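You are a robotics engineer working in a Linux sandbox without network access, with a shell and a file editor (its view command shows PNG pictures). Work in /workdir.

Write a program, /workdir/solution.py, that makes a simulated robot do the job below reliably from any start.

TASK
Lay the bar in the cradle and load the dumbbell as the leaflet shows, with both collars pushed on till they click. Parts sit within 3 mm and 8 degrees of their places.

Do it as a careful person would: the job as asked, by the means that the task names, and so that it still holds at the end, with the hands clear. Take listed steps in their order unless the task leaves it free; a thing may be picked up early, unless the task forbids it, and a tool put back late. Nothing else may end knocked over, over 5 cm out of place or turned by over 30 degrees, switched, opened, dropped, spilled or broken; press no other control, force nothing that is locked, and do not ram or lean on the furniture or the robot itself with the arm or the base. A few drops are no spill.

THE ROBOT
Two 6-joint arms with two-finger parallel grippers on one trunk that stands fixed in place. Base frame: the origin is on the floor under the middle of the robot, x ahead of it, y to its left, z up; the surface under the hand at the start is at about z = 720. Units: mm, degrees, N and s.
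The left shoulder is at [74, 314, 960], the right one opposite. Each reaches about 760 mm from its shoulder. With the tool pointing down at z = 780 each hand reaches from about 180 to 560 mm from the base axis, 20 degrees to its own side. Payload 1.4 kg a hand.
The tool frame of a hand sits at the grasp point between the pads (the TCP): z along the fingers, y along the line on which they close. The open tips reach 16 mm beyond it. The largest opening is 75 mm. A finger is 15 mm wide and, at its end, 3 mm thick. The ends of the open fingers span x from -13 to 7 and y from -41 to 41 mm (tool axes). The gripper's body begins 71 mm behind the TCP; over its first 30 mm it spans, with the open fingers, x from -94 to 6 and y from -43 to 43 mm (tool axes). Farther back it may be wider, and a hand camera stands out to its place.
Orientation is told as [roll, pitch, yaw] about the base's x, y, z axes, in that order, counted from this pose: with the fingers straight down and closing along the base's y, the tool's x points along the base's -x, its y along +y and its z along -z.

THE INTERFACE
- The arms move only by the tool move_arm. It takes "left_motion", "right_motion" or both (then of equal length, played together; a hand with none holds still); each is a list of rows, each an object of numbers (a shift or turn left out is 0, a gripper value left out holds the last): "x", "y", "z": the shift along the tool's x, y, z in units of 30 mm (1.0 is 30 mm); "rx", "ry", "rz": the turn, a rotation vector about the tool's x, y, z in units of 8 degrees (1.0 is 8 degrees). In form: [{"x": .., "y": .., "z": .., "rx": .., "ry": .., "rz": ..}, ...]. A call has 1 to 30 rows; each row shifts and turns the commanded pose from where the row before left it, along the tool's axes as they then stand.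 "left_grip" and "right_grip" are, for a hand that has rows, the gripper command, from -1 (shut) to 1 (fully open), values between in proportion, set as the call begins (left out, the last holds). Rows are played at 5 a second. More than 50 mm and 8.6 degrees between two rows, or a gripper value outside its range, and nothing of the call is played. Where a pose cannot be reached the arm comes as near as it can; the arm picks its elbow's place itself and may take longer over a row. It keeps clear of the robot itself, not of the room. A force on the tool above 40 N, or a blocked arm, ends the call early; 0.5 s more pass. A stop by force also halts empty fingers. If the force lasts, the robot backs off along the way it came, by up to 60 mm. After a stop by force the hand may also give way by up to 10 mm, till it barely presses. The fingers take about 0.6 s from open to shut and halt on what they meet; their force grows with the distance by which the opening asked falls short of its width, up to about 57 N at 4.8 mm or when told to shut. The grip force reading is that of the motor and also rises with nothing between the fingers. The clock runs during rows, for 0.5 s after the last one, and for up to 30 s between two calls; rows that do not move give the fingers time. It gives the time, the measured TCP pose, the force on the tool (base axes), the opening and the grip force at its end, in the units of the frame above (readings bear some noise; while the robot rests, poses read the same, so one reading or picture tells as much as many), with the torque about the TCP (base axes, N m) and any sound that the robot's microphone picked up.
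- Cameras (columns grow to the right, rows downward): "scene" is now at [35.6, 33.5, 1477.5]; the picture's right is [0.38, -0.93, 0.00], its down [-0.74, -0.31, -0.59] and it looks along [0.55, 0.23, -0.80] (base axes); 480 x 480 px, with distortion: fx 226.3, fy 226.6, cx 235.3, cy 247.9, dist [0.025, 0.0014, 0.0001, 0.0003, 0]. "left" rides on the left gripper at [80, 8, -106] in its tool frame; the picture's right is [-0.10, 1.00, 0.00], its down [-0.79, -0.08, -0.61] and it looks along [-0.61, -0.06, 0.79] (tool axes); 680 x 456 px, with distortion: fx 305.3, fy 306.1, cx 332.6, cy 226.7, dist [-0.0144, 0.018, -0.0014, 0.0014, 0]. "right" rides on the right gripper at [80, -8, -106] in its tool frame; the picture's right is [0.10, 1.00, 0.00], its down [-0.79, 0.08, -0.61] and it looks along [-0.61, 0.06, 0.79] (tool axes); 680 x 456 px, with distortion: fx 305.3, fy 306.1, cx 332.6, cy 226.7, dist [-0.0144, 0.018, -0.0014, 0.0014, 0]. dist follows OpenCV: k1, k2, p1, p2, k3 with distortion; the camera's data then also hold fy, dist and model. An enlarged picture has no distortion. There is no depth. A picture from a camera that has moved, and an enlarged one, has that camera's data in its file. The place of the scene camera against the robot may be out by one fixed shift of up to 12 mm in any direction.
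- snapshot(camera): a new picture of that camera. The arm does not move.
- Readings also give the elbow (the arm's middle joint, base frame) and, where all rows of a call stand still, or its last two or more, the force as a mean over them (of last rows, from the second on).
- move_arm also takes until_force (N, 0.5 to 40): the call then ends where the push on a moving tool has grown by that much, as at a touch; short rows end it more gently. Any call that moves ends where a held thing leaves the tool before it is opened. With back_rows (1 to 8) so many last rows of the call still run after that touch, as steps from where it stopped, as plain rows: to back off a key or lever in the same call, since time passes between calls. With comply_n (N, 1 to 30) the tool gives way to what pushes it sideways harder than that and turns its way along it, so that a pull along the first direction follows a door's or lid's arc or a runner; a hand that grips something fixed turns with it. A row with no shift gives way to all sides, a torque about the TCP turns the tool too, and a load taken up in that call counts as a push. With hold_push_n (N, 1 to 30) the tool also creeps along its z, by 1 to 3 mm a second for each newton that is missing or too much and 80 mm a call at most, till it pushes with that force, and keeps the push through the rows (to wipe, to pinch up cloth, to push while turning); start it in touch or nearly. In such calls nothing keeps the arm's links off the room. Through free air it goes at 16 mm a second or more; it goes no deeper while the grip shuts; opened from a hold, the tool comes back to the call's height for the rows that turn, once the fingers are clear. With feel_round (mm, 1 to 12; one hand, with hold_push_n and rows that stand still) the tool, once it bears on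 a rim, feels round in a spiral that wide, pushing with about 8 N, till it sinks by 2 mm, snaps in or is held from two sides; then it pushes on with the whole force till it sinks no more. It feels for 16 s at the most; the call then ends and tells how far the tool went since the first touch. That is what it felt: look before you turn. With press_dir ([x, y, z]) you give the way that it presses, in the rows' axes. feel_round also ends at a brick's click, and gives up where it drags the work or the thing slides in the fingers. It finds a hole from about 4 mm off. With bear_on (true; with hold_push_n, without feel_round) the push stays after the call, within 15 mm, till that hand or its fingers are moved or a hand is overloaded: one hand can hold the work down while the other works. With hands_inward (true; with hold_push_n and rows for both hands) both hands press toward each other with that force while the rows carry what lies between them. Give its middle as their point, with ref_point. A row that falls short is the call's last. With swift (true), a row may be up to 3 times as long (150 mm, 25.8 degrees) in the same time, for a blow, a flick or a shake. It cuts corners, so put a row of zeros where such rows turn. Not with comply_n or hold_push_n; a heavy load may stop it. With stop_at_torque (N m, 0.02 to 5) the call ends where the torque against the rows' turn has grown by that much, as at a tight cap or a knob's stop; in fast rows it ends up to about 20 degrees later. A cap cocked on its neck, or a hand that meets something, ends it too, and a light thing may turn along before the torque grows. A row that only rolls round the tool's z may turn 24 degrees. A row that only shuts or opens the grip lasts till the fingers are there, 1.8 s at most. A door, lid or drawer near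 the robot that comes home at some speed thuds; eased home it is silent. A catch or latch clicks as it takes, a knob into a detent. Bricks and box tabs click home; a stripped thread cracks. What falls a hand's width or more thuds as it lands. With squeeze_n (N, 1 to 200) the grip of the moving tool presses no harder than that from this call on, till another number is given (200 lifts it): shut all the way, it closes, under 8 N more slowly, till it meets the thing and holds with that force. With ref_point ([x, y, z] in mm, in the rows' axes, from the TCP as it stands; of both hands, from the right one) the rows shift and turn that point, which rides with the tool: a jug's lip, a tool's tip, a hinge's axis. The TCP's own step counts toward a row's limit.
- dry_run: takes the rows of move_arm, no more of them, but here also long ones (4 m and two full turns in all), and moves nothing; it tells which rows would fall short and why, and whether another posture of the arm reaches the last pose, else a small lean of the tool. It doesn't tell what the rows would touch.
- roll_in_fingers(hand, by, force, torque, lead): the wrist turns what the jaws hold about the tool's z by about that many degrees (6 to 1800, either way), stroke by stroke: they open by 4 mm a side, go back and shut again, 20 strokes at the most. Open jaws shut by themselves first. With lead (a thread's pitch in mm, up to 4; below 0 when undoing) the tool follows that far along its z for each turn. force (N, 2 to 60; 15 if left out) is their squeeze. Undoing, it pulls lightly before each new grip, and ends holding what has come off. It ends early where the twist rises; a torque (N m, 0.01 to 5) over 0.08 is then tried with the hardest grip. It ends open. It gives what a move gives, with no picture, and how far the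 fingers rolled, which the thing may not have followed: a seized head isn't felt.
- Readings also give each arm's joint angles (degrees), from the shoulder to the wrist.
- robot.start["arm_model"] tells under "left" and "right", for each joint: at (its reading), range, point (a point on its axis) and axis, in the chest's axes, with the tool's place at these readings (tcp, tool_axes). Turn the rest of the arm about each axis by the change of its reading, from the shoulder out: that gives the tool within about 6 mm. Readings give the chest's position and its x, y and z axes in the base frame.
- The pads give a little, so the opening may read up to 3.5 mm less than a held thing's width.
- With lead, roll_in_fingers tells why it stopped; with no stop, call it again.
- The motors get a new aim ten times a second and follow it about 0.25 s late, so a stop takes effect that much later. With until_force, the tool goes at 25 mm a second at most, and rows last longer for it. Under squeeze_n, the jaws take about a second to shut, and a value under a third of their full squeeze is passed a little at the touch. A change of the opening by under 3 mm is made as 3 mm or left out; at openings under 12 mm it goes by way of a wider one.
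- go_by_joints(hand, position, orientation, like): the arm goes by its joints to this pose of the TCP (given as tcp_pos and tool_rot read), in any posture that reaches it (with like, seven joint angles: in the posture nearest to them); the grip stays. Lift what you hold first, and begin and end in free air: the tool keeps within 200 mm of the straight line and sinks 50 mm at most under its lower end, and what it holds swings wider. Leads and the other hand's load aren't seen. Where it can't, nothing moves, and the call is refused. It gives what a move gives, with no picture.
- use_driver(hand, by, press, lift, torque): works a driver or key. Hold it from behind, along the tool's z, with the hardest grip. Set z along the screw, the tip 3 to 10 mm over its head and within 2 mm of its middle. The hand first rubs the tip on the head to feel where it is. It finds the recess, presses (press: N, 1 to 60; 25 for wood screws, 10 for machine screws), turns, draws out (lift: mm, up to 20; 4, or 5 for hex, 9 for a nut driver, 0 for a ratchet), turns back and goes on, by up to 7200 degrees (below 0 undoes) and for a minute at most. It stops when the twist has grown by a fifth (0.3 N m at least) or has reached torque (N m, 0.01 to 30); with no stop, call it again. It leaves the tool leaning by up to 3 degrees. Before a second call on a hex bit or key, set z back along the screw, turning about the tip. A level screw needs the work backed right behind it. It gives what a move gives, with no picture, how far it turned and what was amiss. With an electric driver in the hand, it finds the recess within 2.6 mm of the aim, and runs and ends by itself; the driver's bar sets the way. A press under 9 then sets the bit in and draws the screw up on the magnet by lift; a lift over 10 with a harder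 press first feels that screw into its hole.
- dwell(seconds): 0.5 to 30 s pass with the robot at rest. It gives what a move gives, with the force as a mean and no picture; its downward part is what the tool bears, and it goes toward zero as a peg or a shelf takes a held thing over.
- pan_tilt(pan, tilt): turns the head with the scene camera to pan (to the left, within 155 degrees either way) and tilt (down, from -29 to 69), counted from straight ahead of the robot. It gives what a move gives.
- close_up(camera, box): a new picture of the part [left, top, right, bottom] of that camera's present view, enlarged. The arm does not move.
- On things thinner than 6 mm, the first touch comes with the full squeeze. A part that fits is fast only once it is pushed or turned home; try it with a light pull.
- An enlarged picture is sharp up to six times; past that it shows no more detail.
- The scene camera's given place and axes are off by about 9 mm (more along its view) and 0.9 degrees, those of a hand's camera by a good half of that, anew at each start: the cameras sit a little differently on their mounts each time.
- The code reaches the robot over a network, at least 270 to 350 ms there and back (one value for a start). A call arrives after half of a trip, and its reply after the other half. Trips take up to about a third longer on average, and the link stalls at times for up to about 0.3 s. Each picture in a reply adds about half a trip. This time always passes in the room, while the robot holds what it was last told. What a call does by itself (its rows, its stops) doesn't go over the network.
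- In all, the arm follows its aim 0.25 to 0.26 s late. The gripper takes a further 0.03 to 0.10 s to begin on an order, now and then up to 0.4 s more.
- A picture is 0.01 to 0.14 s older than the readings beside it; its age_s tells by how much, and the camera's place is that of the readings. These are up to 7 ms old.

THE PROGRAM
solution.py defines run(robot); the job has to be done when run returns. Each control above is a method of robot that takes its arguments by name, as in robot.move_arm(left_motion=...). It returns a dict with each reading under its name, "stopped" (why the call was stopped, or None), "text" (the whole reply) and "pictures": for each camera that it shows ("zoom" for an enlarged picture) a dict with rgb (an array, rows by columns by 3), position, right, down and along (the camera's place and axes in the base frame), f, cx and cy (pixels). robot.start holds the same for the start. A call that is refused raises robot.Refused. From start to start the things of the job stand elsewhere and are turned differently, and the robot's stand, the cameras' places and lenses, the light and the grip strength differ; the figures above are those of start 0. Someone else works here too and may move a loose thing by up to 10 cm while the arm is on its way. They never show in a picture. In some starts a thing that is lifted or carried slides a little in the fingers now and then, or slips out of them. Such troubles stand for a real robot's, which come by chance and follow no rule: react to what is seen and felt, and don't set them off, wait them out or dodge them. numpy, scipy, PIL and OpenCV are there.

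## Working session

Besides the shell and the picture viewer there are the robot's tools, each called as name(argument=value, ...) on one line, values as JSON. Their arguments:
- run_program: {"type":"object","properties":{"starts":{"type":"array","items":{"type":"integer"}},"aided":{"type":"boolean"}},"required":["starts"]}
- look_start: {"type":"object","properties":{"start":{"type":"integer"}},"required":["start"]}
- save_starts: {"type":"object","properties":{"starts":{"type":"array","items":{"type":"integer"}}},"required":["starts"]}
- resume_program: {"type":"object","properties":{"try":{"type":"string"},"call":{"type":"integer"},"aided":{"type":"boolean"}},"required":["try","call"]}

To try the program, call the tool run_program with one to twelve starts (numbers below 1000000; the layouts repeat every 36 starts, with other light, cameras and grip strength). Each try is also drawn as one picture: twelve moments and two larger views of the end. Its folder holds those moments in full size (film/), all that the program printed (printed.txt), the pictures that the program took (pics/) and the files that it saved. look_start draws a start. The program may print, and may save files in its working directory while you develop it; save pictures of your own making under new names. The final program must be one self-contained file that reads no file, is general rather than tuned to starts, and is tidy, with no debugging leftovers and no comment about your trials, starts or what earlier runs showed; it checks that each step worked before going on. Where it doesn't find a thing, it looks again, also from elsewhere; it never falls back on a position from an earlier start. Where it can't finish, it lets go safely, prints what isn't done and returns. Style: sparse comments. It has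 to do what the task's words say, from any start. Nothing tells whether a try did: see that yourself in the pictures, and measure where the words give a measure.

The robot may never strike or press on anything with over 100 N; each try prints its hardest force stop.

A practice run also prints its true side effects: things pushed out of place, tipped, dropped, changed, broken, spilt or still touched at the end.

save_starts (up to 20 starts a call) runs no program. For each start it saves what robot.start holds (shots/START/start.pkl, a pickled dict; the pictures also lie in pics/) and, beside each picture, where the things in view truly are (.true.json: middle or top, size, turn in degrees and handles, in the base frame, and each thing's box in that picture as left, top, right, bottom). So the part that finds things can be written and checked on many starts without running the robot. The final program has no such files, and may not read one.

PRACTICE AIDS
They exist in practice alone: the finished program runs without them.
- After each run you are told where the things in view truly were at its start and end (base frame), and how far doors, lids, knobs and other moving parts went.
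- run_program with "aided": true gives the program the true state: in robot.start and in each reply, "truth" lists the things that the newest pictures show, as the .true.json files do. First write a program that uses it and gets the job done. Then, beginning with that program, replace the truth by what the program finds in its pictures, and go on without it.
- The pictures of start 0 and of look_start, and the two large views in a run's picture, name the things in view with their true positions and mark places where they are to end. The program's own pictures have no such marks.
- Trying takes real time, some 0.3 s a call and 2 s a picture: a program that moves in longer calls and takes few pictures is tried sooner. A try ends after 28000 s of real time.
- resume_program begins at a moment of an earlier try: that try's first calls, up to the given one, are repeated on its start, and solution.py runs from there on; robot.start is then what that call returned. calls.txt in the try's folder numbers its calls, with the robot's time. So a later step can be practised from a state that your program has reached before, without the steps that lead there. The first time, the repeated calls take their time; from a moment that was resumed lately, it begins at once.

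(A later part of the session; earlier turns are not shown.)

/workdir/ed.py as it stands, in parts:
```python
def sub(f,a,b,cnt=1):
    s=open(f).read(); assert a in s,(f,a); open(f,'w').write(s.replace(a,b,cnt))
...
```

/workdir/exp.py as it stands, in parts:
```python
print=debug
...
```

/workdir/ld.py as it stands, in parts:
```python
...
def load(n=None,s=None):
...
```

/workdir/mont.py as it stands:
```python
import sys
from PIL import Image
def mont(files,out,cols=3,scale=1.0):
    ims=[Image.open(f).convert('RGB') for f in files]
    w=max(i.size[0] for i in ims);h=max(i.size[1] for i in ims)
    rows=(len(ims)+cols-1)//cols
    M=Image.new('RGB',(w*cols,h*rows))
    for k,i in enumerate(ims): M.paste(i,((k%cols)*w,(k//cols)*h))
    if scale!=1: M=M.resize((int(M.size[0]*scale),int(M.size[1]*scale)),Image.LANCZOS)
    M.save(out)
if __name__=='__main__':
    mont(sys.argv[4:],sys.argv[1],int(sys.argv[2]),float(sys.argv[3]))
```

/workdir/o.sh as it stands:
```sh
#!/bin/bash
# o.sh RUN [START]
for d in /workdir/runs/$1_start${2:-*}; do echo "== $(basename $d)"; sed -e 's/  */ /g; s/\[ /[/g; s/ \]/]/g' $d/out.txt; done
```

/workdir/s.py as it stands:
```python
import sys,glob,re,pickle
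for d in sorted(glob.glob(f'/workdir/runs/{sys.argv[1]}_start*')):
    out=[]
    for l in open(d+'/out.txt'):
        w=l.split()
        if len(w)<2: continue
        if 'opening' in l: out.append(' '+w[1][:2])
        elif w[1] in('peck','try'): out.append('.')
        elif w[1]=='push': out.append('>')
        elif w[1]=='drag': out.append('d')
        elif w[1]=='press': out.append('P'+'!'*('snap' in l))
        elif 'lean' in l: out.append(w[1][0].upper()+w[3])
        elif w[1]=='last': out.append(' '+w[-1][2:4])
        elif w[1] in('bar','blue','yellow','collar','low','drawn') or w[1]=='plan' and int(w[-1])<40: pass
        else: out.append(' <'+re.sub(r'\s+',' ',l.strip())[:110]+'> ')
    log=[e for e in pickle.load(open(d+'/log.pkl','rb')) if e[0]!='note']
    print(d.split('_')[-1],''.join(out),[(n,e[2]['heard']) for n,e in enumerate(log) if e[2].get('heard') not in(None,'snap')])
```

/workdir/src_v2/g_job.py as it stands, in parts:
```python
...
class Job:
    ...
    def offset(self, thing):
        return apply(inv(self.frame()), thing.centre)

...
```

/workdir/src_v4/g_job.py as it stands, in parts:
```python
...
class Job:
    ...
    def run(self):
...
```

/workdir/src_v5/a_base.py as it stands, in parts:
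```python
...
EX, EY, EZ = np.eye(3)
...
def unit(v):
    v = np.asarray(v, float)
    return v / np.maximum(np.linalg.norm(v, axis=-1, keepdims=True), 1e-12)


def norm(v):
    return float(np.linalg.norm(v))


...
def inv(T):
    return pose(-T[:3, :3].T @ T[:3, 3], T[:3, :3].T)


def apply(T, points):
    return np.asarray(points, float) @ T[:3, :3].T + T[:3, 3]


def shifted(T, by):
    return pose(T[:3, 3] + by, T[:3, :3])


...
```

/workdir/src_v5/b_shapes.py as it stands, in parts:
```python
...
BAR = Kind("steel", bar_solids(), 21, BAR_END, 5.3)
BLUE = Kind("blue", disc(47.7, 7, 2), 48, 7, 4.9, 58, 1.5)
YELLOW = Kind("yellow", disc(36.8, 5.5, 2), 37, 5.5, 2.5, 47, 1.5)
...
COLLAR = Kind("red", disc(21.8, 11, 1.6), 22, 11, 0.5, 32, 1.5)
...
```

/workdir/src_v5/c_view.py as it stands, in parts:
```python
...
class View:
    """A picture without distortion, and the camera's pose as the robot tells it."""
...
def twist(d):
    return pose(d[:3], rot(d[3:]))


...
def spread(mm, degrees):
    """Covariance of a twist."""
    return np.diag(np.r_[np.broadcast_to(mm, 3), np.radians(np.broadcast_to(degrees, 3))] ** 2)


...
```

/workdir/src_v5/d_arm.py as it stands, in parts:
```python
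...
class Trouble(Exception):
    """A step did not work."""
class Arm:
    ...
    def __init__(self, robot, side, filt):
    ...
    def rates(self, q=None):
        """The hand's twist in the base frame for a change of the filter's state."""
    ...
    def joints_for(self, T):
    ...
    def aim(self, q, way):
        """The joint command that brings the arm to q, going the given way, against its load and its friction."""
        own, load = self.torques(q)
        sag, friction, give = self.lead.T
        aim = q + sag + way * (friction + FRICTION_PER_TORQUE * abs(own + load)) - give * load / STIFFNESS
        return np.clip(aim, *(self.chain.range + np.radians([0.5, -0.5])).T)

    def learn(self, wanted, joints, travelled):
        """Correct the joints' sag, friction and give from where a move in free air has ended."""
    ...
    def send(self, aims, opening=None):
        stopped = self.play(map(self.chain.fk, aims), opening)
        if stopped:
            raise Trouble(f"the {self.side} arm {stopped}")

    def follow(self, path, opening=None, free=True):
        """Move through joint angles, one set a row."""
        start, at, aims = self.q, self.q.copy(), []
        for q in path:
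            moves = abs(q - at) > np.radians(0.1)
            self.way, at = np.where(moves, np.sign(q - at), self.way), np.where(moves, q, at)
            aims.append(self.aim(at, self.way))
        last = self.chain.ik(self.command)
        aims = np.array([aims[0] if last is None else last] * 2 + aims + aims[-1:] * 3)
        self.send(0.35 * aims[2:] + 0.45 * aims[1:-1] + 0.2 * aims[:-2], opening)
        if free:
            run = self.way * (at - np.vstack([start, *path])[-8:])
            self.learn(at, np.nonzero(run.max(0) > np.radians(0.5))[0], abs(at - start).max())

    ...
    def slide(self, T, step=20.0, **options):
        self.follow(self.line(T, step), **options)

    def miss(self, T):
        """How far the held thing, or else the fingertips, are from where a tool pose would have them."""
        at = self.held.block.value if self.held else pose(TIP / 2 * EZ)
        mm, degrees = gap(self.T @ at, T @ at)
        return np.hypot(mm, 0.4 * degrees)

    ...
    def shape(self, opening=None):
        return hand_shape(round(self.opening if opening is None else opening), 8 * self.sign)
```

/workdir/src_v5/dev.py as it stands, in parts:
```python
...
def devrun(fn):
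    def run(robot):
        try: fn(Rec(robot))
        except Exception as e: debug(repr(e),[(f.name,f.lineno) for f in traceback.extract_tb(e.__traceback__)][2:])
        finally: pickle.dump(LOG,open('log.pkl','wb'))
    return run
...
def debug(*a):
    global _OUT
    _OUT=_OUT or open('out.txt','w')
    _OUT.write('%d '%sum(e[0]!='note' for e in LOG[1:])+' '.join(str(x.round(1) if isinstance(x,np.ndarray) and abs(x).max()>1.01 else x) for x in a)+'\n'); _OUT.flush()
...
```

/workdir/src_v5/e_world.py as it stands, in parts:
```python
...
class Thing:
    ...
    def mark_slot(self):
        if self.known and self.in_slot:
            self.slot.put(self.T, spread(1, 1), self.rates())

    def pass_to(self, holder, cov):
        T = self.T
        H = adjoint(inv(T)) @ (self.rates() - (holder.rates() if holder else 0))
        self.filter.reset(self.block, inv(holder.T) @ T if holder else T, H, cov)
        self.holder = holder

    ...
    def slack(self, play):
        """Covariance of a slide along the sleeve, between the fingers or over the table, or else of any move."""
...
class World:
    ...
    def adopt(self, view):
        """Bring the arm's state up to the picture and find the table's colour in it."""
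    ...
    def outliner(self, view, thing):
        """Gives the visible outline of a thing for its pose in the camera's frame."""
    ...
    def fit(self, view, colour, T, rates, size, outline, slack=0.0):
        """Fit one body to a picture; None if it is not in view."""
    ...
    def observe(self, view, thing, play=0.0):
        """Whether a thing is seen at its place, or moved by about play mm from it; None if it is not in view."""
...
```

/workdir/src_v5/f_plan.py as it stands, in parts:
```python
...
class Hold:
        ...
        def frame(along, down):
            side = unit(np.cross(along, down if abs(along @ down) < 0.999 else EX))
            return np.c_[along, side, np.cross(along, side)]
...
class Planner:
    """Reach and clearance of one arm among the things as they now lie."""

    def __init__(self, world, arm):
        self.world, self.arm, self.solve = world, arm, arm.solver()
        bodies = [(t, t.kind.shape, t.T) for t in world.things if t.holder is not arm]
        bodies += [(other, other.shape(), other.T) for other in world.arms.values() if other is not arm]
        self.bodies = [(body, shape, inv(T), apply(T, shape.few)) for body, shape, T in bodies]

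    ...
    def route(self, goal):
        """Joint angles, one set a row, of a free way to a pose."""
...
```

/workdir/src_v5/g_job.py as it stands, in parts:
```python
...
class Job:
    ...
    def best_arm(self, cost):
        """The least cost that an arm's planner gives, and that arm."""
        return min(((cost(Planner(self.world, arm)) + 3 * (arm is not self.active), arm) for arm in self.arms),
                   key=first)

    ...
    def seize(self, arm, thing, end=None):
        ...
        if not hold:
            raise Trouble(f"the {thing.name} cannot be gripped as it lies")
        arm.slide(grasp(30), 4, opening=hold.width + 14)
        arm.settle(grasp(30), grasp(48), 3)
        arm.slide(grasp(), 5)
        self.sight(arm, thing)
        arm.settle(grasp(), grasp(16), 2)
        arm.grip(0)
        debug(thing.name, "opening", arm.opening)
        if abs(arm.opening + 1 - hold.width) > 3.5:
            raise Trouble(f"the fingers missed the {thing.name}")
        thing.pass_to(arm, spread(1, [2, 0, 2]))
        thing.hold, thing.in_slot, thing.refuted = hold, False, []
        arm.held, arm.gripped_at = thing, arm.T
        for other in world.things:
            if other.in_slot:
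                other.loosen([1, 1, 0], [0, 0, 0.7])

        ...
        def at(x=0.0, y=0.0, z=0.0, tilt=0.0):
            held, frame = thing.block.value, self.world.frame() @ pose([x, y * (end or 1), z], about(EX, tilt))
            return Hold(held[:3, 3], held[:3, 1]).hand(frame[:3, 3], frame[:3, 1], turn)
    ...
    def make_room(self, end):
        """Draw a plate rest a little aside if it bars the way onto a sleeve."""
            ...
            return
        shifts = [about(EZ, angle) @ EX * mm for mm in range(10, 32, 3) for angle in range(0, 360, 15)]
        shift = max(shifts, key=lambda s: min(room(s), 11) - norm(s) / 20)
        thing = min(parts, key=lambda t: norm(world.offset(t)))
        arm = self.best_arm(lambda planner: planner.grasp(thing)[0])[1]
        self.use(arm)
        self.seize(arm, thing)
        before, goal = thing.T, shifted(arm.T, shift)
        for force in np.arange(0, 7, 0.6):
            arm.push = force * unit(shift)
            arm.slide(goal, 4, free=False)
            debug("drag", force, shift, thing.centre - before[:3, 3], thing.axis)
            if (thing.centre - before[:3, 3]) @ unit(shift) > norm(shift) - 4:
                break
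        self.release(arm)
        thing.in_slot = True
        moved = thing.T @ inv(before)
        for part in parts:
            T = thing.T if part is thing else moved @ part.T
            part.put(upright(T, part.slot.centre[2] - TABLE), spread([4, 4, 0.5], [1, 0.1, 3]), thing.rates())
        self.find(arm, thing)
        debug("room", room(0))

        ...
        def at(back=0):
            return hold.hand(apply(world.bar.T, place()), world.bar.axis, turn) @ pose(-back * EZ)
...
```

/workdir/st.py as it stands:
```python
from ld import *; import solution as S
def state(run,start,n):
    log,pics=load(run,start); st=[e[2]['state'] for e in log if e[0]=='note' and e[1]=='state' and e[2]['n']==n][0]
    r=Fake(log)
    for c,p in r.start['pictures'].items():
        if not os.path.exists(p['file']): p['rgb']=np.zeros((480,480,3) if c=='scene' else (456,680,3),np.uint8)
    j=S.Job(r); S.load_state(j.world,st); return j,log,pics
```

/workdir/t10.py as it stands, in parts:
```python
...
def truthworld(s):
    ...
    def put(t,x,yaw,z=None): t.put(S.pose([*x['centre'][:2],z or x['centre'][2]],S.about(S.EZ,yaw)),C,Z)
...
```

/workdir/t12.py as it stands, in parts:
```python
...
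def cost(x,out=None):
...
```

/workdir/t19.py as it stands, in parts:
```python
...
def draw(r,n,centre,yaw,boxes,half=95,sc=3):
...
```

```bash
cd /workdir && python3 s.py 037
```

```text
start100  baL25. blL30.> blL25.> yeL25.>P yeL30.>P <161 spot collar True [-130.9 304.7 -34.8] [0.43 0.9 0.01] True>  coL25.>P! coR30.>P! 88 98 96 94 95 92 0 85 []
start102  <13 spot bar True [-236.9 -74. -45. ] [-0.03 1. -0.02] False>  baL30. blddddddddd <59 room 25.616937186756857>  blL40.> blL25.> ye <125 TROUBLE 'the left arm stopped in row 8 (left hand): the held thing left the tool; the commanded pose is no>  <131 spot yellow plate True [-144.8 -194.4 -19.7] [ 0.18 0.98 -0. ] True>  yeL25.>P yeL45.>P coL25.>>>P! coR35.>P! 81 94 98 0 0 0 98 90 []
start103  baL25. blL25.> blL25.> yeL25.>P yeL25.>P coL25.>P! coR24..>P! 87 97 93 91 88 97 0 84 []
start104  baL25. blL40.> bl <75 TROUBLE 'the left arm stopped in row 7 (left hand): the held thing left the tool; the commanded pose is now>  <81 spot blue plate True [-42.2 257.8 -9.3] [0. 1. 0.] True>  blL25.> yeL25..>P yeL40.>P coR25 <190 TROUBLE 'the right arm stopped in row 5 (right hand): the held thing left the tool; the commanded pose is >  <196 spot collar False [ -79.2 -253.3 12.9] [0.43 0.9 0.05] False>  coL25..>P! <239 located collar [-113. -427.5 -36.8] [-0.92 0.04 -0.39] False>  <241 spot collar False [-113. -427.5 -36.8] [-0.92 0.04 -0.39] False>  <241 TROUBLE 'the collar is not where it was')>  <250 located collar [ 175.3 -543.5 -35.7] [0.82 0.58 0. ] True>  coR25.>P! 88 89 98 96 95 0 0 92 []
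start105  baL25. blL35.> blL30.> yeL30.>P yeL35.>P <157 spot collar True [-76.1 330.2 -35.1] [0.21 0.98 0. ] True>  coL25.>P! coL35.>P! 89 99 98 98 98 98 90 82 []
start76  baL35.. blL40..> blL30.> yeL35.>P yeL45..>P coR49.>P! coL30.>>>P! 82 97 91 96 94 0 0 88 []
start92  baL25.. blL25.> blL25.> yeL25.>P yeL25.>P coR25.>P! coL25.>P! 86 0 96 0 87 97 0 90 []
start93  baL30. bl <53 TROUBLE 'the left arm stopped in row 7 (left hand): the held thing left the tool; the commanded pose is now>  <59 spot blue plate True [-66.9 151.8 -9.5] [ 0.18 0.98 -0. ] True>  blL45..> blL30.> yeL30.>P yeR45.>P coL25.>P! coR25.>P! 82 90 95 96 96 0 0 90 []
start94  baL25. blL30.> blL25.> yeL25.>P yeL30.>P coR30.>P! coL25.>P! 91 99 93 98 96 0 98 88 []
start97  baL25. blL25.> blL25.> yeL25.>P yeL25.>P coL25.>P! coL25.>P! 86 99 89 91 96 0 98 85 []
start98  baL25.. blL30.> bl <82 TROUBLE 'the left arm stopped in row 10 (left hand): the held thing left the tool; the commanded pose is no>  <88 spot blue plate True [-117.1 251.5 -9.7] [-0.45 0.89 0. ] True>  blL25.> yeL25.>P yeL35.>P co <205 unseen> R45 <207 unseen>  <212 swing 6> ..>P! coL25.>P! 85 98 95 96 87 0 97 82 []
start99  ba <20 TROUBLE 'the left arm stopped in row 11 (left hand): the held thing left the tool; the commanded pose is no>  <26 spot bar True [-105.9 -37.9 -47.6] [-0.12 0.99 -0.02] False>  baL25. blL35.> blL25.> ye <110 TROUBLE 'the left arm stopped in row 8 (left hand): the held thing left the tool; the commanded pose is no>  <116 spot yellow plate True [-114.6 -175.8 -20.2] [ 0.04 1. -0. ] True>  yeL25.>P yeL40.>P coL25.>P! coR25.>P! 86 98 95 94 0 0 0 81 []
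```

```bash
cd /workdir && ./o.sh 037 102 | sed -n 1,22p | cut -c1-200; ./o.sh 037 98 | sed -n '/collar opening/,$p' | head -14 | cut -c1-200; python3 show.py 037 98 195 222 l | cut -c1-200; python3 show.py 037 100 158 168 l | cut -c1-200;  python3 show.py 037 105 154 164 l | cut -c1-200
```

```text
== 037_start102
7 plan left 0 0
13 spot bar True [-236.9 -74. -45.] [-0.03 1. -0.02] False
20 bar opening 27.5
22 left lean 30 0.1
32 peck 0 [0.3 1. 21.4] [-1.4 1.5 4.3] [-0.03 1. -0.]
38 bar [-0.5 0.78 0.06]
46 blue plate opening 13.9
47 drag 0.0 [0. 13. 0.] [0.1 2.3 0.2] [-0.4 0.92 -0.02]
48 drag 0.6 [0. 13. 0.] [0.3 3.5 -0.] [-0.4 0.92 -0.02]
49 drag 1.2 [0. 13. 0.] [0.3 3.8 -0.1] [-0.4 0.92 -0.02]
50 drag 1.7999999999999998 [0. 13. 0.] [0.4 4.3 0.1] [-0.4 0.92 -0.02]
51 drag 2.4 [0. 13. 0.] [0.5 4.7 0.1] [-0.4 0.92 -0.02]
52 drag 3.0 [0. 13. 0.] [0.5 5.2 0.1] [-0.4 0.91 -0.02]
53 drag 3.5999999999999996 [0. 13. 0.] [0.7 5.8 0.1] [-0.4 0.91 -0.02]
54 drag 4.2 [0. 13. 0.] [0.8 8.3 0.1] [-0.41 0.91 -0.01]
55 drag 4.8 [0. 13. 0.] [1.6 32.1 0.] [-0.43 0.9 0.05]
59 room 25.616937186756857
59 plan left -1 1
67 blue plate opening 13.9
69 left lean 40 2.2
82 try [0.8 -129.6 -0.4] [1.3 -118. 0.4]
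203 collar opening 41.6
205 unseen
205 right lean 45 2.0
207 unseen
212 swing 6
216 try [0.9 -132.7 0.2] [1.3 -128.7 -0.6]
218 try [1.3 -128.7 -0.6] [-0.1 -114.6 0.]
219 push 0.5 [-1.2 -102.3 -0.7]
223 collar [0.1 -103.7 -0.8]
231 press left inf [0.9 -84.4 -0.] -0.6 snap
234 plan left 1 0
242 collar opening 42.8
244 left lean 25 0.0
254 try [1.4 133.7 -0.2] [0.6 117.8 -0.2]
195 LOOK cra92 blu100 yel100 col100 col92 | col[ -17. -288.  -36.] e[-0.1 -0.  -0.4]
199 LOOK cra90 blu97 yel100 col99 | col[ -17. -288.  -36.] e[-0.2  0.1 -0.4]
205 LOOK cra91 blu98 blu100 yel100 col24 bar91 | col[  -7. -282.    9.] e[-7.7 -3.5 -1.9]
207 LOOK cra97 blu97 blu89 yel100 col30 bar93 | col[   6. -133.   59.] e[-6.1 -2.5 -4.7]
212 LOOK cra97 blu85 blu40 yel67 col35 | yel[  0. -85.  -1.] e[ 0.5 -0.5 -0.6] col[   7. -132.    6.] e[-6.7 -2.8 -5.1]
214 LOOK cra100 blu98 blu89 col98 | yel[  0. -85.  -1.] e[ 0.5 -0.5 -0.6] col[   1. -133.    0.] e[-0.1  0.3 -0.6]
216 LOOK cra100 blu100 blu93 col93 | yel[  0. -85.  -1.] e[ 0.4 -0.5 -0.6] col[   1. -129.    0.] e[ 0.3  0.3 -1.4]
218 LOOK cra95 blu70 blu90 yel100 col96 | bar[-1.  1.  0.] e[ 1.1 -1.  -0.7] blu[ -1. -72.  -1.] e[ 1.1 -1.1 -0.4] yel[ -1. -85.  -1.] e[ 1.3 -0.5 -0.5] col[  -2. -113.    0.] e[ 1.9 -1.6 -0.7]
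159 LOOK cra87 blu98 blu92 yel99 bar93 | bar[ 0. -1.  0.] e[-0.5  0.3 -1. ]
161 LOOK cra86 blu88 yel98 col34 bar88 | 
163 LOOK col97 | col[-130.  306.  -36.] e[ 0.1 -0.8 -0. ]
166 LOOK col100 | col[-130.  306.  -36.] e[ 0.2 -0.8 -0. ]
155 LOOK cra82 blu94 blu90 yel90 bar93 | bar[-1. -1.  0.] e[ 0.   0.2 -0.9]
157 LOOK col56 bar95 | 
159 LOOK col94 | col[-77. 330. -36.] e[-0.2 -0.1  0.1]
162 LOOK col196 | col[-77. 330. -36.] e[ 1.4 -2.5  0.2]
```

View /workdir/runs/037_start104/film.png

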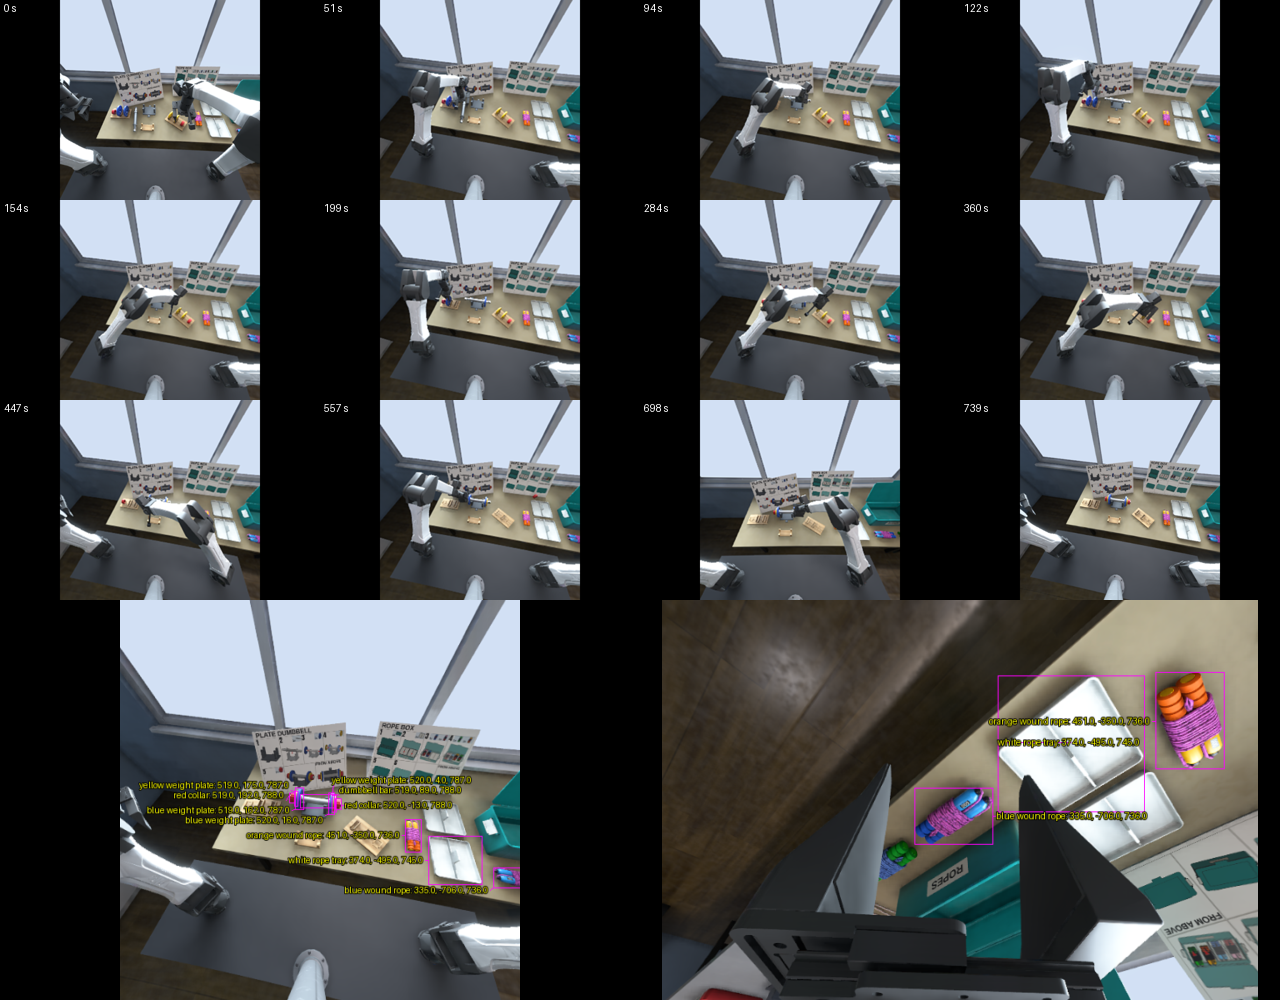

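```bash
cd /workdir && cat > tr.py <<'E'
import sys; from ld import *
log,_=load(sys.argv[1],sys.argv[2]); lo,hi=int(sys.argv[3]),int(sys.argv[4]); last=None
for n,e in enumerate([e for e in log if e[0]!='note']):
    if lo<=n<=hi and e[2].get('truth'):
        s=' '.join(f"{x['name'][:7]}{np.round(x['centre']).astype(int)}{x['yaw']:.0f}" for x in e[2]['truth'] if any(k in x['name'] for k in sys.argv[5:]))
        if s!=last and s: print(n,s)
        last=s
E
python3 tr.py 037 102 0 70 "plate rest"; python3 show.py 037 102 46 57 fF | cut -c1-170; python3 mont.py tmp/m.png 2 1 runs/037_start98/ov_199.jpg runs/037_start98/ov_205.jpg runs/037_start100/ov_161.jpg runs/037_start105/ov_157.jpg
```

```text
0 plate r[ 413 -114  732]-101 plate r[497 342 735]-67
3 plate r[ 413 -114  732]-101
8 plate r[497 342 735]-67 plate r[ 413 -114  732]-101
12 plate r[ 413 -114  732]-101 plate r[497 342 735]-67
23 plate r[497 342 735]-67 plate r[ 413 -114  732]-101
50 plate r[497 343 735]-67 plate r[ 413 -114  732]-101
54 plate r[497 346 735]-67 plate r[ 413 -114  732]-101
55 plate r[497 373 735]-66 plate r[ 413 -114  732]-101
58 plate r[497 373 735]-66
64 plate r[497 373 735]-66 plate r[ 413 -114  732]-101
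68 plate r[497 373 735]-66
70 plate r[497 373 735]-66 plate r[ 413 -114  732]-101
47 l 4 to [501. 295. 817.] err [-0.  -9.6  0.3] [ 0.7  0.1 -0.1  0.2 -1.4  0.5] F [ 2. -2.  4.] 13.9
48 l 3 to [501. 295. 817.] err [ 0.1 -8.5  0.1] [ 0.5  0.1 -0.1  0.1 -1.4  0.4] F [ 4. -4.  4.] 13.9
49 l 3 to [501. 295. 817.] err [ 0.1 -8.2  0. ] [ 0.5  0.  -0.   0.  -1.4  0.4] F [ 1. -4.  5.] 13.9
50 l 3 to [501. 295. 817.] err [ 0.2 -7.7  0.2] [ 0.5  0.  -0.1  0.  -1.3  0.4] F [-1. -5.  4.] 13.9
51 l 2 to [501. 295. 817.] err [ 0.3 -7.3  0.2] [ 0.4  0.  -0.1  0.  -1.3  0.4] F [-3. -4.  2.] 13.9
52 l 2 to [501. 295. 817.] err [ 0.3 -6.9  0.2] [ 0.4  0.  -0.1  0.  -1.3  0.4] F [ 2. -5.  5.] 13.9
53 l 2 to [501. 295. 817.] err [ 0.5 -6.3  0.2] [ 0.3  0.  -0.1 -0.  -1.2  0.4] F [-1. -6.  3.] 13.9
54 l 2 to [501. 295. 817.] err [ 0.6 -4.   0.2] [ 0.1  0.  -0.1 -0.  -1.   0.4] F [ 1. -5.  5.] 13.9
55 l 2 to [501. 295. 817.] err [ 1.3 17.  -0.3] [-1.1  0.1 -0.  -0.4  2.8 -0.1] F [ 0. -3.  4.] 13.9
56 l 1 to [503. 312. 816.] err [ 0.5 -1.8  0.9] [ 0.1 -0.1 -0.   0.  -0.3  0.1] F [ 1. -1. -1.] 13.9
```

View /workdir/tmp/m.png

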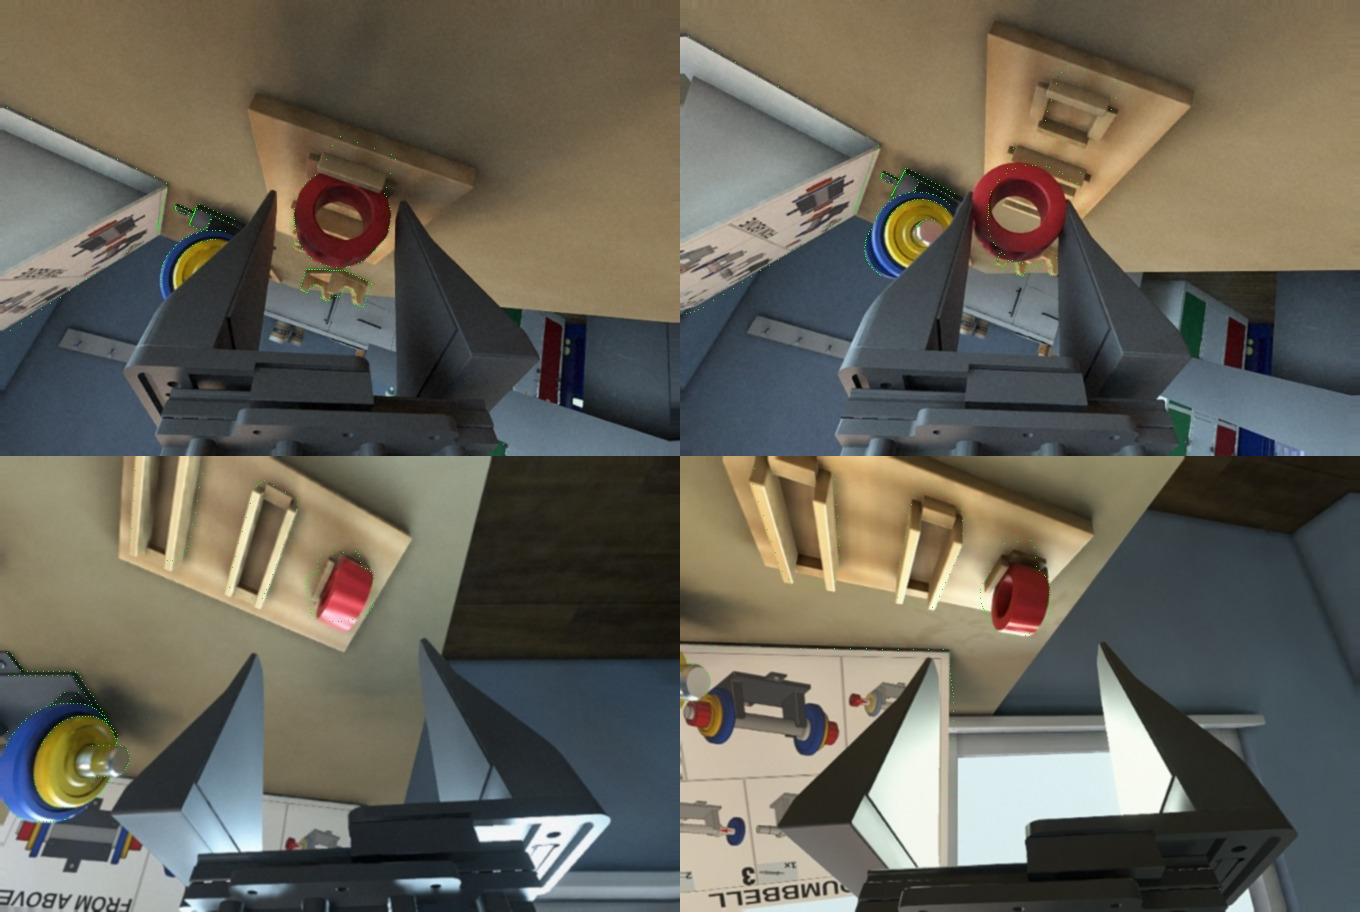

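```bash
cd /workdir && cat >> st.py <<'E'
def at_look(run,start,n):
    j,log,pics=state(run,start,n); p=[p for p in pics if p['index']==n][0]; p['rgb']=p['rgb']
    v=j.world.whole[p['camera']]=j.world.adopt(S.View(p['camera'],p)); return j,v,p
E
cat > t29.py <<'E'
from st import *
ims=[]
for n in (205,207):
  j,v,p=at_look(37,98,n); w=j.world; a=j.right; t=a.held
  w.observe(v,w.cradle)
  print([ (x['name'],x['centre'],x.get('yaw'),x.get('size')) for x in p['truth'] if 'collar' in x['name']], t.block.value.round(2))
  for play in (5,12,20):
    f=w.fit(v,t.kind.colour,t.T,t.rates(),t.kind.shape.radius,w.outliner(v,t),t.slack(play)); print(n,play,f.support,f.score,f.twist)
    old=t.block.value; t.block.value=old@S.twist(f.twist); ims.append(draw(S,w,v,[t],3)[400:900,750:1250]); t.block.value=old
cv2.imwrite('tmp/m.png',np.vstack([np.hstack(ims[:3]),np.hstack(ims[3:])]))
E
python3 t29.py; python3 tr.py 037 98 196 206 collar; python3 show.py 037 98 196 206 fF | cut -c1-170
```

```text
[('red collar', [427.0, 547.0, 752.0], 27.0, [44.0, 44.0, 22.0]), ('red collar', [553.0, -48.0, 752.0], 24.0, [44.0, 44.0, 22.0])] [[ 0.16 -0.82 -0.55 -1.52]
 [-0.96  0.   -0.28  7.88]
 [ 0.23  0.57 -0.79 12.39]
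 [ 0.    0.    0.    1.  ]]
196 red col[427 547 752]27 red col[553 -48 752]24
203 red col[427 547 752]27 red col[560 -44 753]17
204 red col[427 547 752]27 red col[563 -42 797]16
206 red col[427 547 752]27 red col[576 107 847]2
196 r 6 to [554. -72. 782.] err [-3.9 -2.1 -2.9] [-0.1  0.1  0.4  0.5 -0.1 -0. ] F [-5. -1.  2.] 58.0
197 r 11 to [554. -72. 782.] err [ 2.3 -1.4  1. ] [-0.2  0.  -0.2 -0.1  0.1 -0.1] F [ 1. -2.  3.] 58.0
198 r 7 to [553. -53. 758.] err [ 2.2 -0.5  1.2] [-0.   0.1 -0.6  0.3  0.3 -0.2] F [-10.  -4.   2.] 58.0
200 r 9 to [553. -53. 758.] err [ 3.5 -0.1  1.5] [-0.2  0.6 -1.5  0.9 -0.1 -0.1] F [-9. -4.  2.] 58.0
201 r 9 to [553. -53. 758.] err [4.4 2.  3.4] [ 0.1  0.4 -1.5  0.5  0.   0.4] F [-10.  -4.   2.] 58.0
202 r 9 to [553. -53. 758.] err [5.4 1.2 5. ] [-0.1  0.1 -1.1  0.2 -0.1  0.1] F [-10.  -3.   3.] 58.0
204 r 8 to [559. -52. 808.] err [3.7 1.9 0.9] [ 0.1  0.7 -1.4  0.3  0.1 -0. ] F [ 0. -1. -4.] 41.6
206 r 12 to [566.  96. 845.] err [1.2 4.3 8.7] [ 0.2 -0.6  0.1 -1.1 -0.2  0.3] F [ 8.  5. -3.] 41.6Traceback (most recent call last):
  File "/workdir/t29.py", line 8, in <module>
    f=w.fit(v,t.kind.colour,t.T,t.rates(),t.kind.shape.radius,w.outliner(v,t),t.slack(play)); print(n,play,f.support,f.score,f.twist)
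                                                                                                           ^^^^^^^^^
AttributeError: 'NoneType' object has no attribute 'support'
```

View /workdir/tmp/m.png

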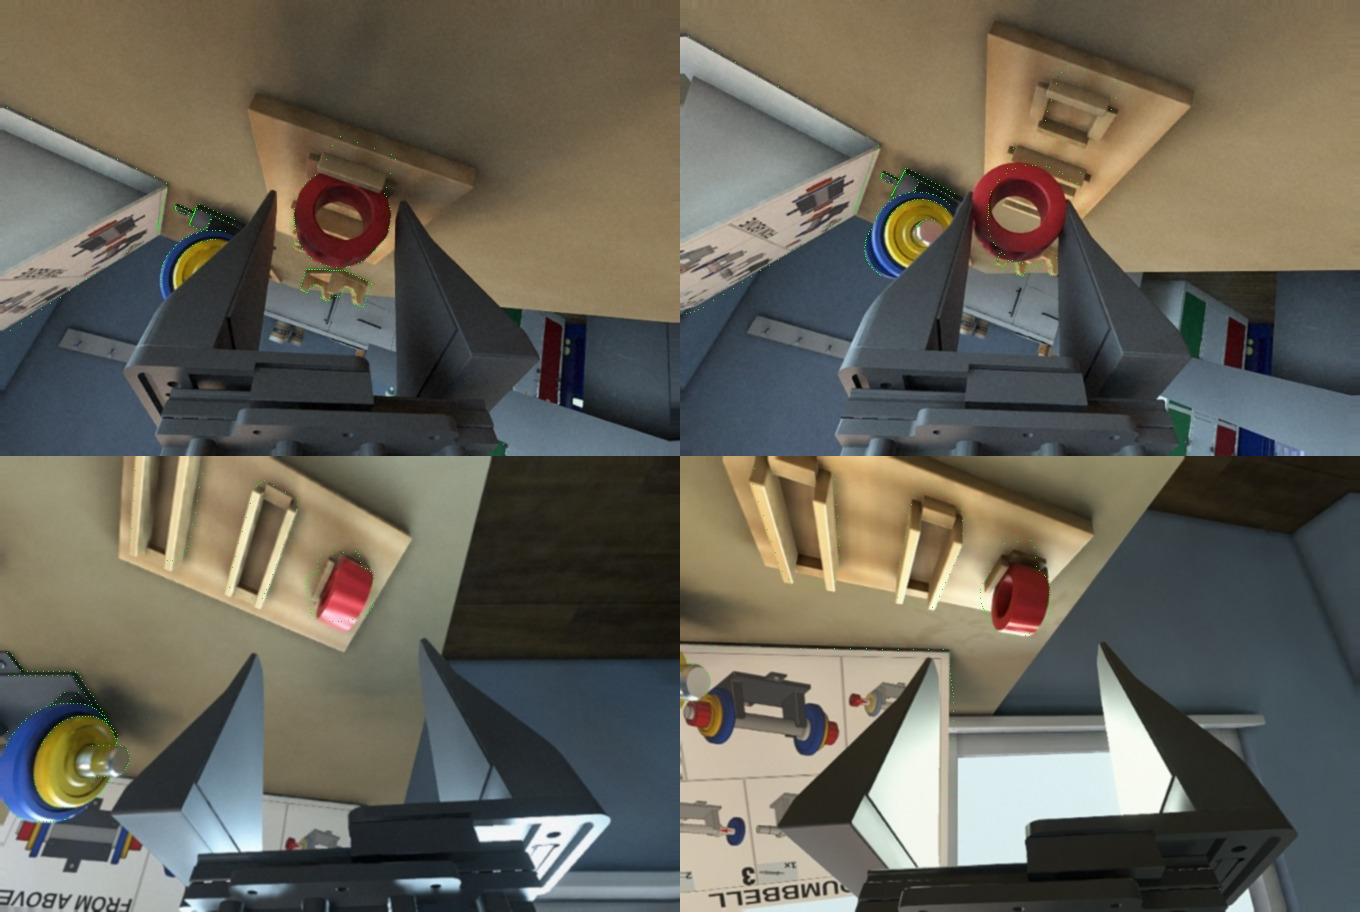

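```bash
cd /workdir && cat > t30.py <<'E'
from st import *
j,log,pics=state(37,98,205); print(np.degrees(j.right.chain.range).T)
for i,e in enumerate(log):
    if e[0]=='note' and e[1]=='follow' and 192<=e[2]['n']<=215: k=e[2]; print(k['n'],np.degrees(k['want']).round(1),np.degrees(k['got']-k['want']).round(1),np.degrees(k['lead'][:,0]).round(1),np.degrees(k['lead'][:,1]).round(1),k['way'])
print([e for e in log if e[0]!='note'][201][2]['text'][:600])
E
python3 t30.py
```

```text
[[-148.   -88.    18.5  -88.     2.  -118. ]
 [ 173.   118.   175.    88.   178.   118. ]]
192 [  14.7   55.2   62.1   51.9   53.4 -103.6] [-0.3  0.   0.1 -0.   0.3 -0.3] [ 0.  -0.1 -0.7  0.3 -0.   0.4] [0.3 0.3 0.3 0.3 0.6 0.5] [-1.  1.  1. -1. -1. -1.]
194 [  16.7   57.2   63.9   46.5   53.3 -100.8] [ 0.   0.  -0.   0.4  0.3 -0.3] [ 0.  -0.2 -0.7  0.1 -0.   0.5] [0.3 0.3 0.3 0.4 0.6 0.6] [ 1.  1.  1. -1. -1.  1.]
196 [ 18.4  59.2  63.8  43.8  53.5 -99.1] [-0.1  0.1  0.4  0.5 -0.1 -0. ] [ 0.1 -0.2 -0.7 -0.1 -0.   0.5] [0.3 0.3 0.3 0.4 0.6 0.6] [ 1.  1.  1. -1. -1.  1.]
197 [ 18.4  59.2  63.8  43.8  53.5 -99.1] [-0.2  0.  -0.2 -0.1  0.1 -0.1] [ 0.1 -0.2 -0.7 -0.1 -0.   0.5] [0.3 0.3 0.3 0.4 0.6 0.6] [ 1.  1.  1. -1.  1.  1.]
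198 [ 20.4  62.4  63.3  39.6  53.9 -96.6] [-0.   0.1 -0.6  0.3  0.3 -0.2] [ 0.1 -0.2 -0.7 -0.2 -0.   0.6] [0.3 0.3 0.3 0.4 0.6 0.6] [ 1.  1. -1. -1.  1.  1.]
200 [ 20.5  62.6  63.   39.7  53.9 -96.5] [-0.2  0.6 -1.5  0.9 -0.1 -0.1] [ 0.2 -0.4 -0.7 -0.4 -0.   0.6] [0.4 0.3 0.3 0.4 0.6 0.6] [ 1.  1. -1. -1.  1.  1.]
201 [ 20.5  62.6  63.   39.7  53.9 -96.5] [ 0.1  0.4 -1.5  0.5  0.   0.4] [ 0.1 -0.5 -0.7 -0.6 -0.   0.5] [0.4 0.3 0.3 0.4 0.6 0.6] [ 1.  1. -1. -1.  1.  1.]
202 [ 20.5  62.6  63.   39.7  53.9 -96.5] [-0.1  0.1 -1.1  0.2 -0.1  0.1] [ 0.2 -0.5 -0.7 -0.6 -0.   0.5] [0.4 0.3 0.3 0.4 0.6 0.6] [ 1.  1. -1. -1.  1.  1.]
204 [ 20.4  58.8  58.7  46.8  54.1 -96.4] [ 0.1  0.7 -1.4  0.3  0.1 -0. ] [ 0.2 -0.8 -0.2 -0.7 -0.   0.5] [0.4 0.5 0.  0.4 0.6 0.6] [ 1. -1. -1.  1.  1.  1.]
206 [ 41.   51.6  79.6  -8.7  86.7 -63.6] [ 0.2 -0.6  0.1 -1.1 -0.2  0.3] [ 0.1 -0.5 -0.2 -0.3  0.1  0.3] [0.4 0.4 0.  0.2 0.7 0.6] [ 1. -1.  1. -1.  1.  1.]
208 [ 41.1  57.8  79.8 -15.3  86.9 -63.5] [ 0.2 -0.5  0.2  0.1  0.2  0. ] [ 0.1 -0.3 -0.2 -0.3  0.1  0.3] [0.4 0.5 0.  0.2 0.7 0.6] [ 1.  1. -1. -1.  1. -1.]
209 [ 41.5  58.4  78.5 -14.6  87.2 -63.3] [-0.2 -0.1  1.1 -1.2 -0.2 -0.1] [ 0.2 -0.3 -0.7  0.1  0.1  0.3] [0.4 0.5 0.3 0.5 0.7 0.6] [ 1.  1. -1.  1.  1.  1.]
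210 [ 41.5  58.4  78.5 -14.6  87.2 -63.3] [ 0.2 -0.1  0.6 -0.6  0.2  0.1] [ 0.1 -0.2 -0.9  0.2  0.1  0.3] [0.4 0.6 0.3 0.6 0.7 0.6] [ 1.  1. -1.  1.  1.  1.]
211 [ 41.5  58.4  78.5 -14.6  87.2 -63.3] [-0.1 -0.3  0.5  0.1 -0.1  0.1] [ 0.1 -0.1 -1.   0.2  0.1  0.3] [0.4 0.6 0.4 0.6 0.7 0.6] [ 1.  1. -1.  1.  1.  1.]
213 [ 42.5  58.   80.  -14.5  89.6 -62.9] [-0.   0.2 -0.2 -0.3  0.1 -0.1] [ 0.1 -0.2 -0.9  0.3  0.1  0.3] [0.4 0.6 0.4 0.6 0.7 0.6] [ 1.  1. -1.  1.  1.  1.]
215 [ 43.6  60.1  76.  -13.3  89.5 -62.2] [-0.5 -0.9  0.5  2.4  0.9 -0. ] [ 0.1 -0.2 -0.9  0.3  0.1  0.3] [0.4 0.6 0.4 0.6 0.7 0.6] [ 1.  1. -1.  1. -1.  1.]
clock: 524.6
left_tcp_pos: [166.2, 544.2, 1003.9]
left_tool_rot: [-0.1, -2.3, 49.8]
left_force: [1.3, 2.5, 1.1]
left_ft_torque: [0.1, 0.04, 0.05]
left_opening: 46.4
left_grasp_force: 0.1
left_joint angles: [-64.5, 6.1, 0.0, 92.3, 79.4, 89.3, -14.7]
left_elbow: [81.1, 343.1, 1222.0]
right_tcp_pos: [560.0, -46.0, 765.7]
right_tool_rot: [-22.5, -32.4, 128.2]
right_force: [-10.0, -4.1, 2.1]
right_ft_torque: [0.05, 0.03, 0.09]
right_opening: 58.0
right_grasp_force: 0.1
right_joint angles: [20.5, 63.0, 0.0, 61.5, 40.2, 53.9, -96.1]
right_elbow: [298.9, -211.0, 1079.9]
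right joints allow a turn about
```

```bash
cd /workdir && python3 - <<'E'
from ed import *
sub('src/d_arm.py',"""            run = self.way * (at - np.vstack([start, *path])[-8:])
            self.learn(at, np.nonzero(run.max(0) > np.radians(0.5))[0], abs(at - start).max())""",
"""            run = np.maximum((self.way * (at - np.vstack([start, *path])[-8:])).max(0), abs(at - self.q))
            self.learn(at, np.nonzero(run > np.radians(0.5))[0], abs(at - start).max())""")
sub('src/f_plan.py',"def __init__(self, world, arm):","def __init__(self, world, arm, alone=False):")
sub('src/f_plan.py',"if other is not arm]","if other is not arm and not alone]")
sub('src/g_job.py',"""        return min(((cost(Planner(self.world, arm)) + 3 * (arm is not self.active), arm) for arm in self.arms),
                   key=first)""","""        return min(((cost(Planner(self.world, arm, alone=True)) + 3 * (arm is not self.active), arm)
                    for arm in self.arms), key=first)""")
sub('src/g_job.py',"""        thing.pass_to(arm, spread(1, [2, 0, 2]))
""","""        aside = apply(inv(arm.T), thing.centre)[1] - hold.at[1]
        drawn = aside - np.clip(aside, -1.5, 1.5)
        thing.pass_to(arm, spread(1, [2, 0, 2]) * (1 + drawn ** 2 / 8))
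        thing.block.value = shifted(thing.block.value, -drawn * EY)
""")
sub('src/g_job.py',"""debug(thing.name, "opening", arm.opening)""","""debug(thing.name, "opening", arm.opening, apply(inv(arm.T), thing.centre) - hold.at)""")
E
./build.sh; grep -h drag runs/*/out.txt | awk '$3=="0.0"' | cut -c1-60; for d in runs/*/; do [ -f $d/out.txt ] && grep -q drag $d/out.txt && echo $d $(grep drag $d/out.txt | tail -1| sed -e 's/  */ /g'); done
cat > t21.py <<'E'
from t10 import *
class Stop(Exception): pass
for s in range(36):
    w=truthworld(s); j=S.Job(w.robot); j.world=w; j.left,j.right=j.arms=list(w.arms.values()); j.active=j.left; t0=time.time()
    for t in w.marks: t.in_slot=bool(t.slot); t.mark_slot()
    def stop(*a): raise Stop
    j.best_arm=stop
    w.bar.put(w.frame(),S.spread(1,1),w.cradle.rates()); w.bar.end=0
    for e in (1,-1):
        try: j.make_room(e)
        except Stop as x: L=x.__traceback__.tb_next.tb_frame.f_locals; print(s,f'ROOM{e}{L["shift"][:2].round()} {L["room"](0):.0f}>{L["room"](L["shift"]):.0f}')
E
python3 t21.py
```

```text
47 drag 0.0 [-8.  29.9  0. ] [-0.9 13.7  1.5] [-0.28  0.96 -
46 drag 0.0 [-5.  -8.7  0. ] [-2.4 -3.8  0.1] [0.27 0.96 0.0
47 drag 0.0 [ 0. 13.  0.] [0.1 2.3 0.2] [-0.4   0.92 -0.02]
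runs/027_start10/ 105 drag 3 [-15.6 -15.6 0. ] [-25.5 -28. 1. ] [ 0.5 0.86 -0.04]
runs/027_start34/ 48 drag 1.5 [ -9.6 -35.7 0. ] [-10.2 -38.1 1.7] [-0.03 1. -0. ]
runs/028_start14/ 54 drag 4.2 [-8. 29.9 0. ] [-9.2 36.1 0.1] [-0.28 0.96 0.01]
runs/033_start85/ 49 drag 1.7999999999999998 [-5. -8.7 0. ] [-4.9 -7.9 1.4] [ 0.27 0.96 -0. ]
runs/037_start102/ 55 drag 4.8 [ 0. 13. 0.] [ 1.6 32.1 0. ] [-0.43 0.9 0.05]
10 ROOM-1[ -5. -18.] -5>11
13 ROOM-1[-5. -9.] 3>11
14 ROOM1[-8. 30.] -5>11
27 ROOM1[-3. 13.] 3>11
30 ROOM1[ 0. 13.] 2>11
34 ROOM-1[ -8. -30.] -5>6
```

```bash
cd /workdir && python3 - <<'E'
from ed import *
sub('src/d_arm.py',"""    def miss(self, T):""","""    def tug(self, T, force):
        \"\"\"Add a force at a pose for a moment only, so that what comes loose does not run on.\"\"\"
        q = self.joints_for(T)
        self.push = force
        pulling = self.aim(q, self.way)
        self.push = np.zeros(3)
        self.send([pulling, pulling, self.aim(q, self.way)])

    def miss(self, T):""")
sub('src/g_job.py',"""        for force in np.arange(0, 7, 0.6):
            arm.push = force * unit(shift)
            arm.slide(goal, 4, free=False)
            debug("drag", force, shift, thing.centre - before[:3, 3], thing.axis)
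            if (thing.centre - before[:3, 3]) @ unit(shift) > norm(shift) - 4:
                break
""","""        arm.slide(goal, 4, free=False)
        for force in np.arange(1, 9, 0.5):
            debug("drag", force, shift, thing.centre - before[:3, 3], thing.axis)
            if (thing.centre - before[:3, 3]) @ unit(shift) > norm(shift) - 4:
                break
            arm.tug(goal, force * unit(shift))
""")
E
cat > exp2.py <<'E'
print=debug
def _inject():
    travel=Job.travel
    def dropping(job,a,T,*x):
        h=int(abs(job.robot.start['left_tcp_pos'][0])*10+abs(job.robot.start['right_tcp_pos'][1])*10)
        kind=(BAR,BLUE,COLLAR,BLUE,COLLAR,YELLOW)[h%6]; part=(0.15,0.4,0.65,0.9)[h//6%4]
        if getattr(job,'dropped',0) or not a.held or a.held.kind is not kind: return travel(job,a,T,*x)
        job.dropped=1
        path=Planner(job.world,a).route(T); k=max(1,int(len(path)*part)-2)
        a.follow(path[:k]); debug('DROP',a.held.name,job.world.offset(a.held)); a.follow(path[k-1:k+4],opening=a.opening+7); raise Trouble('test drop')
    Job.travel=dropping
_inject()
run=devrun(run)
E
./build.sh exp2.py
```

```text
(no output)
```

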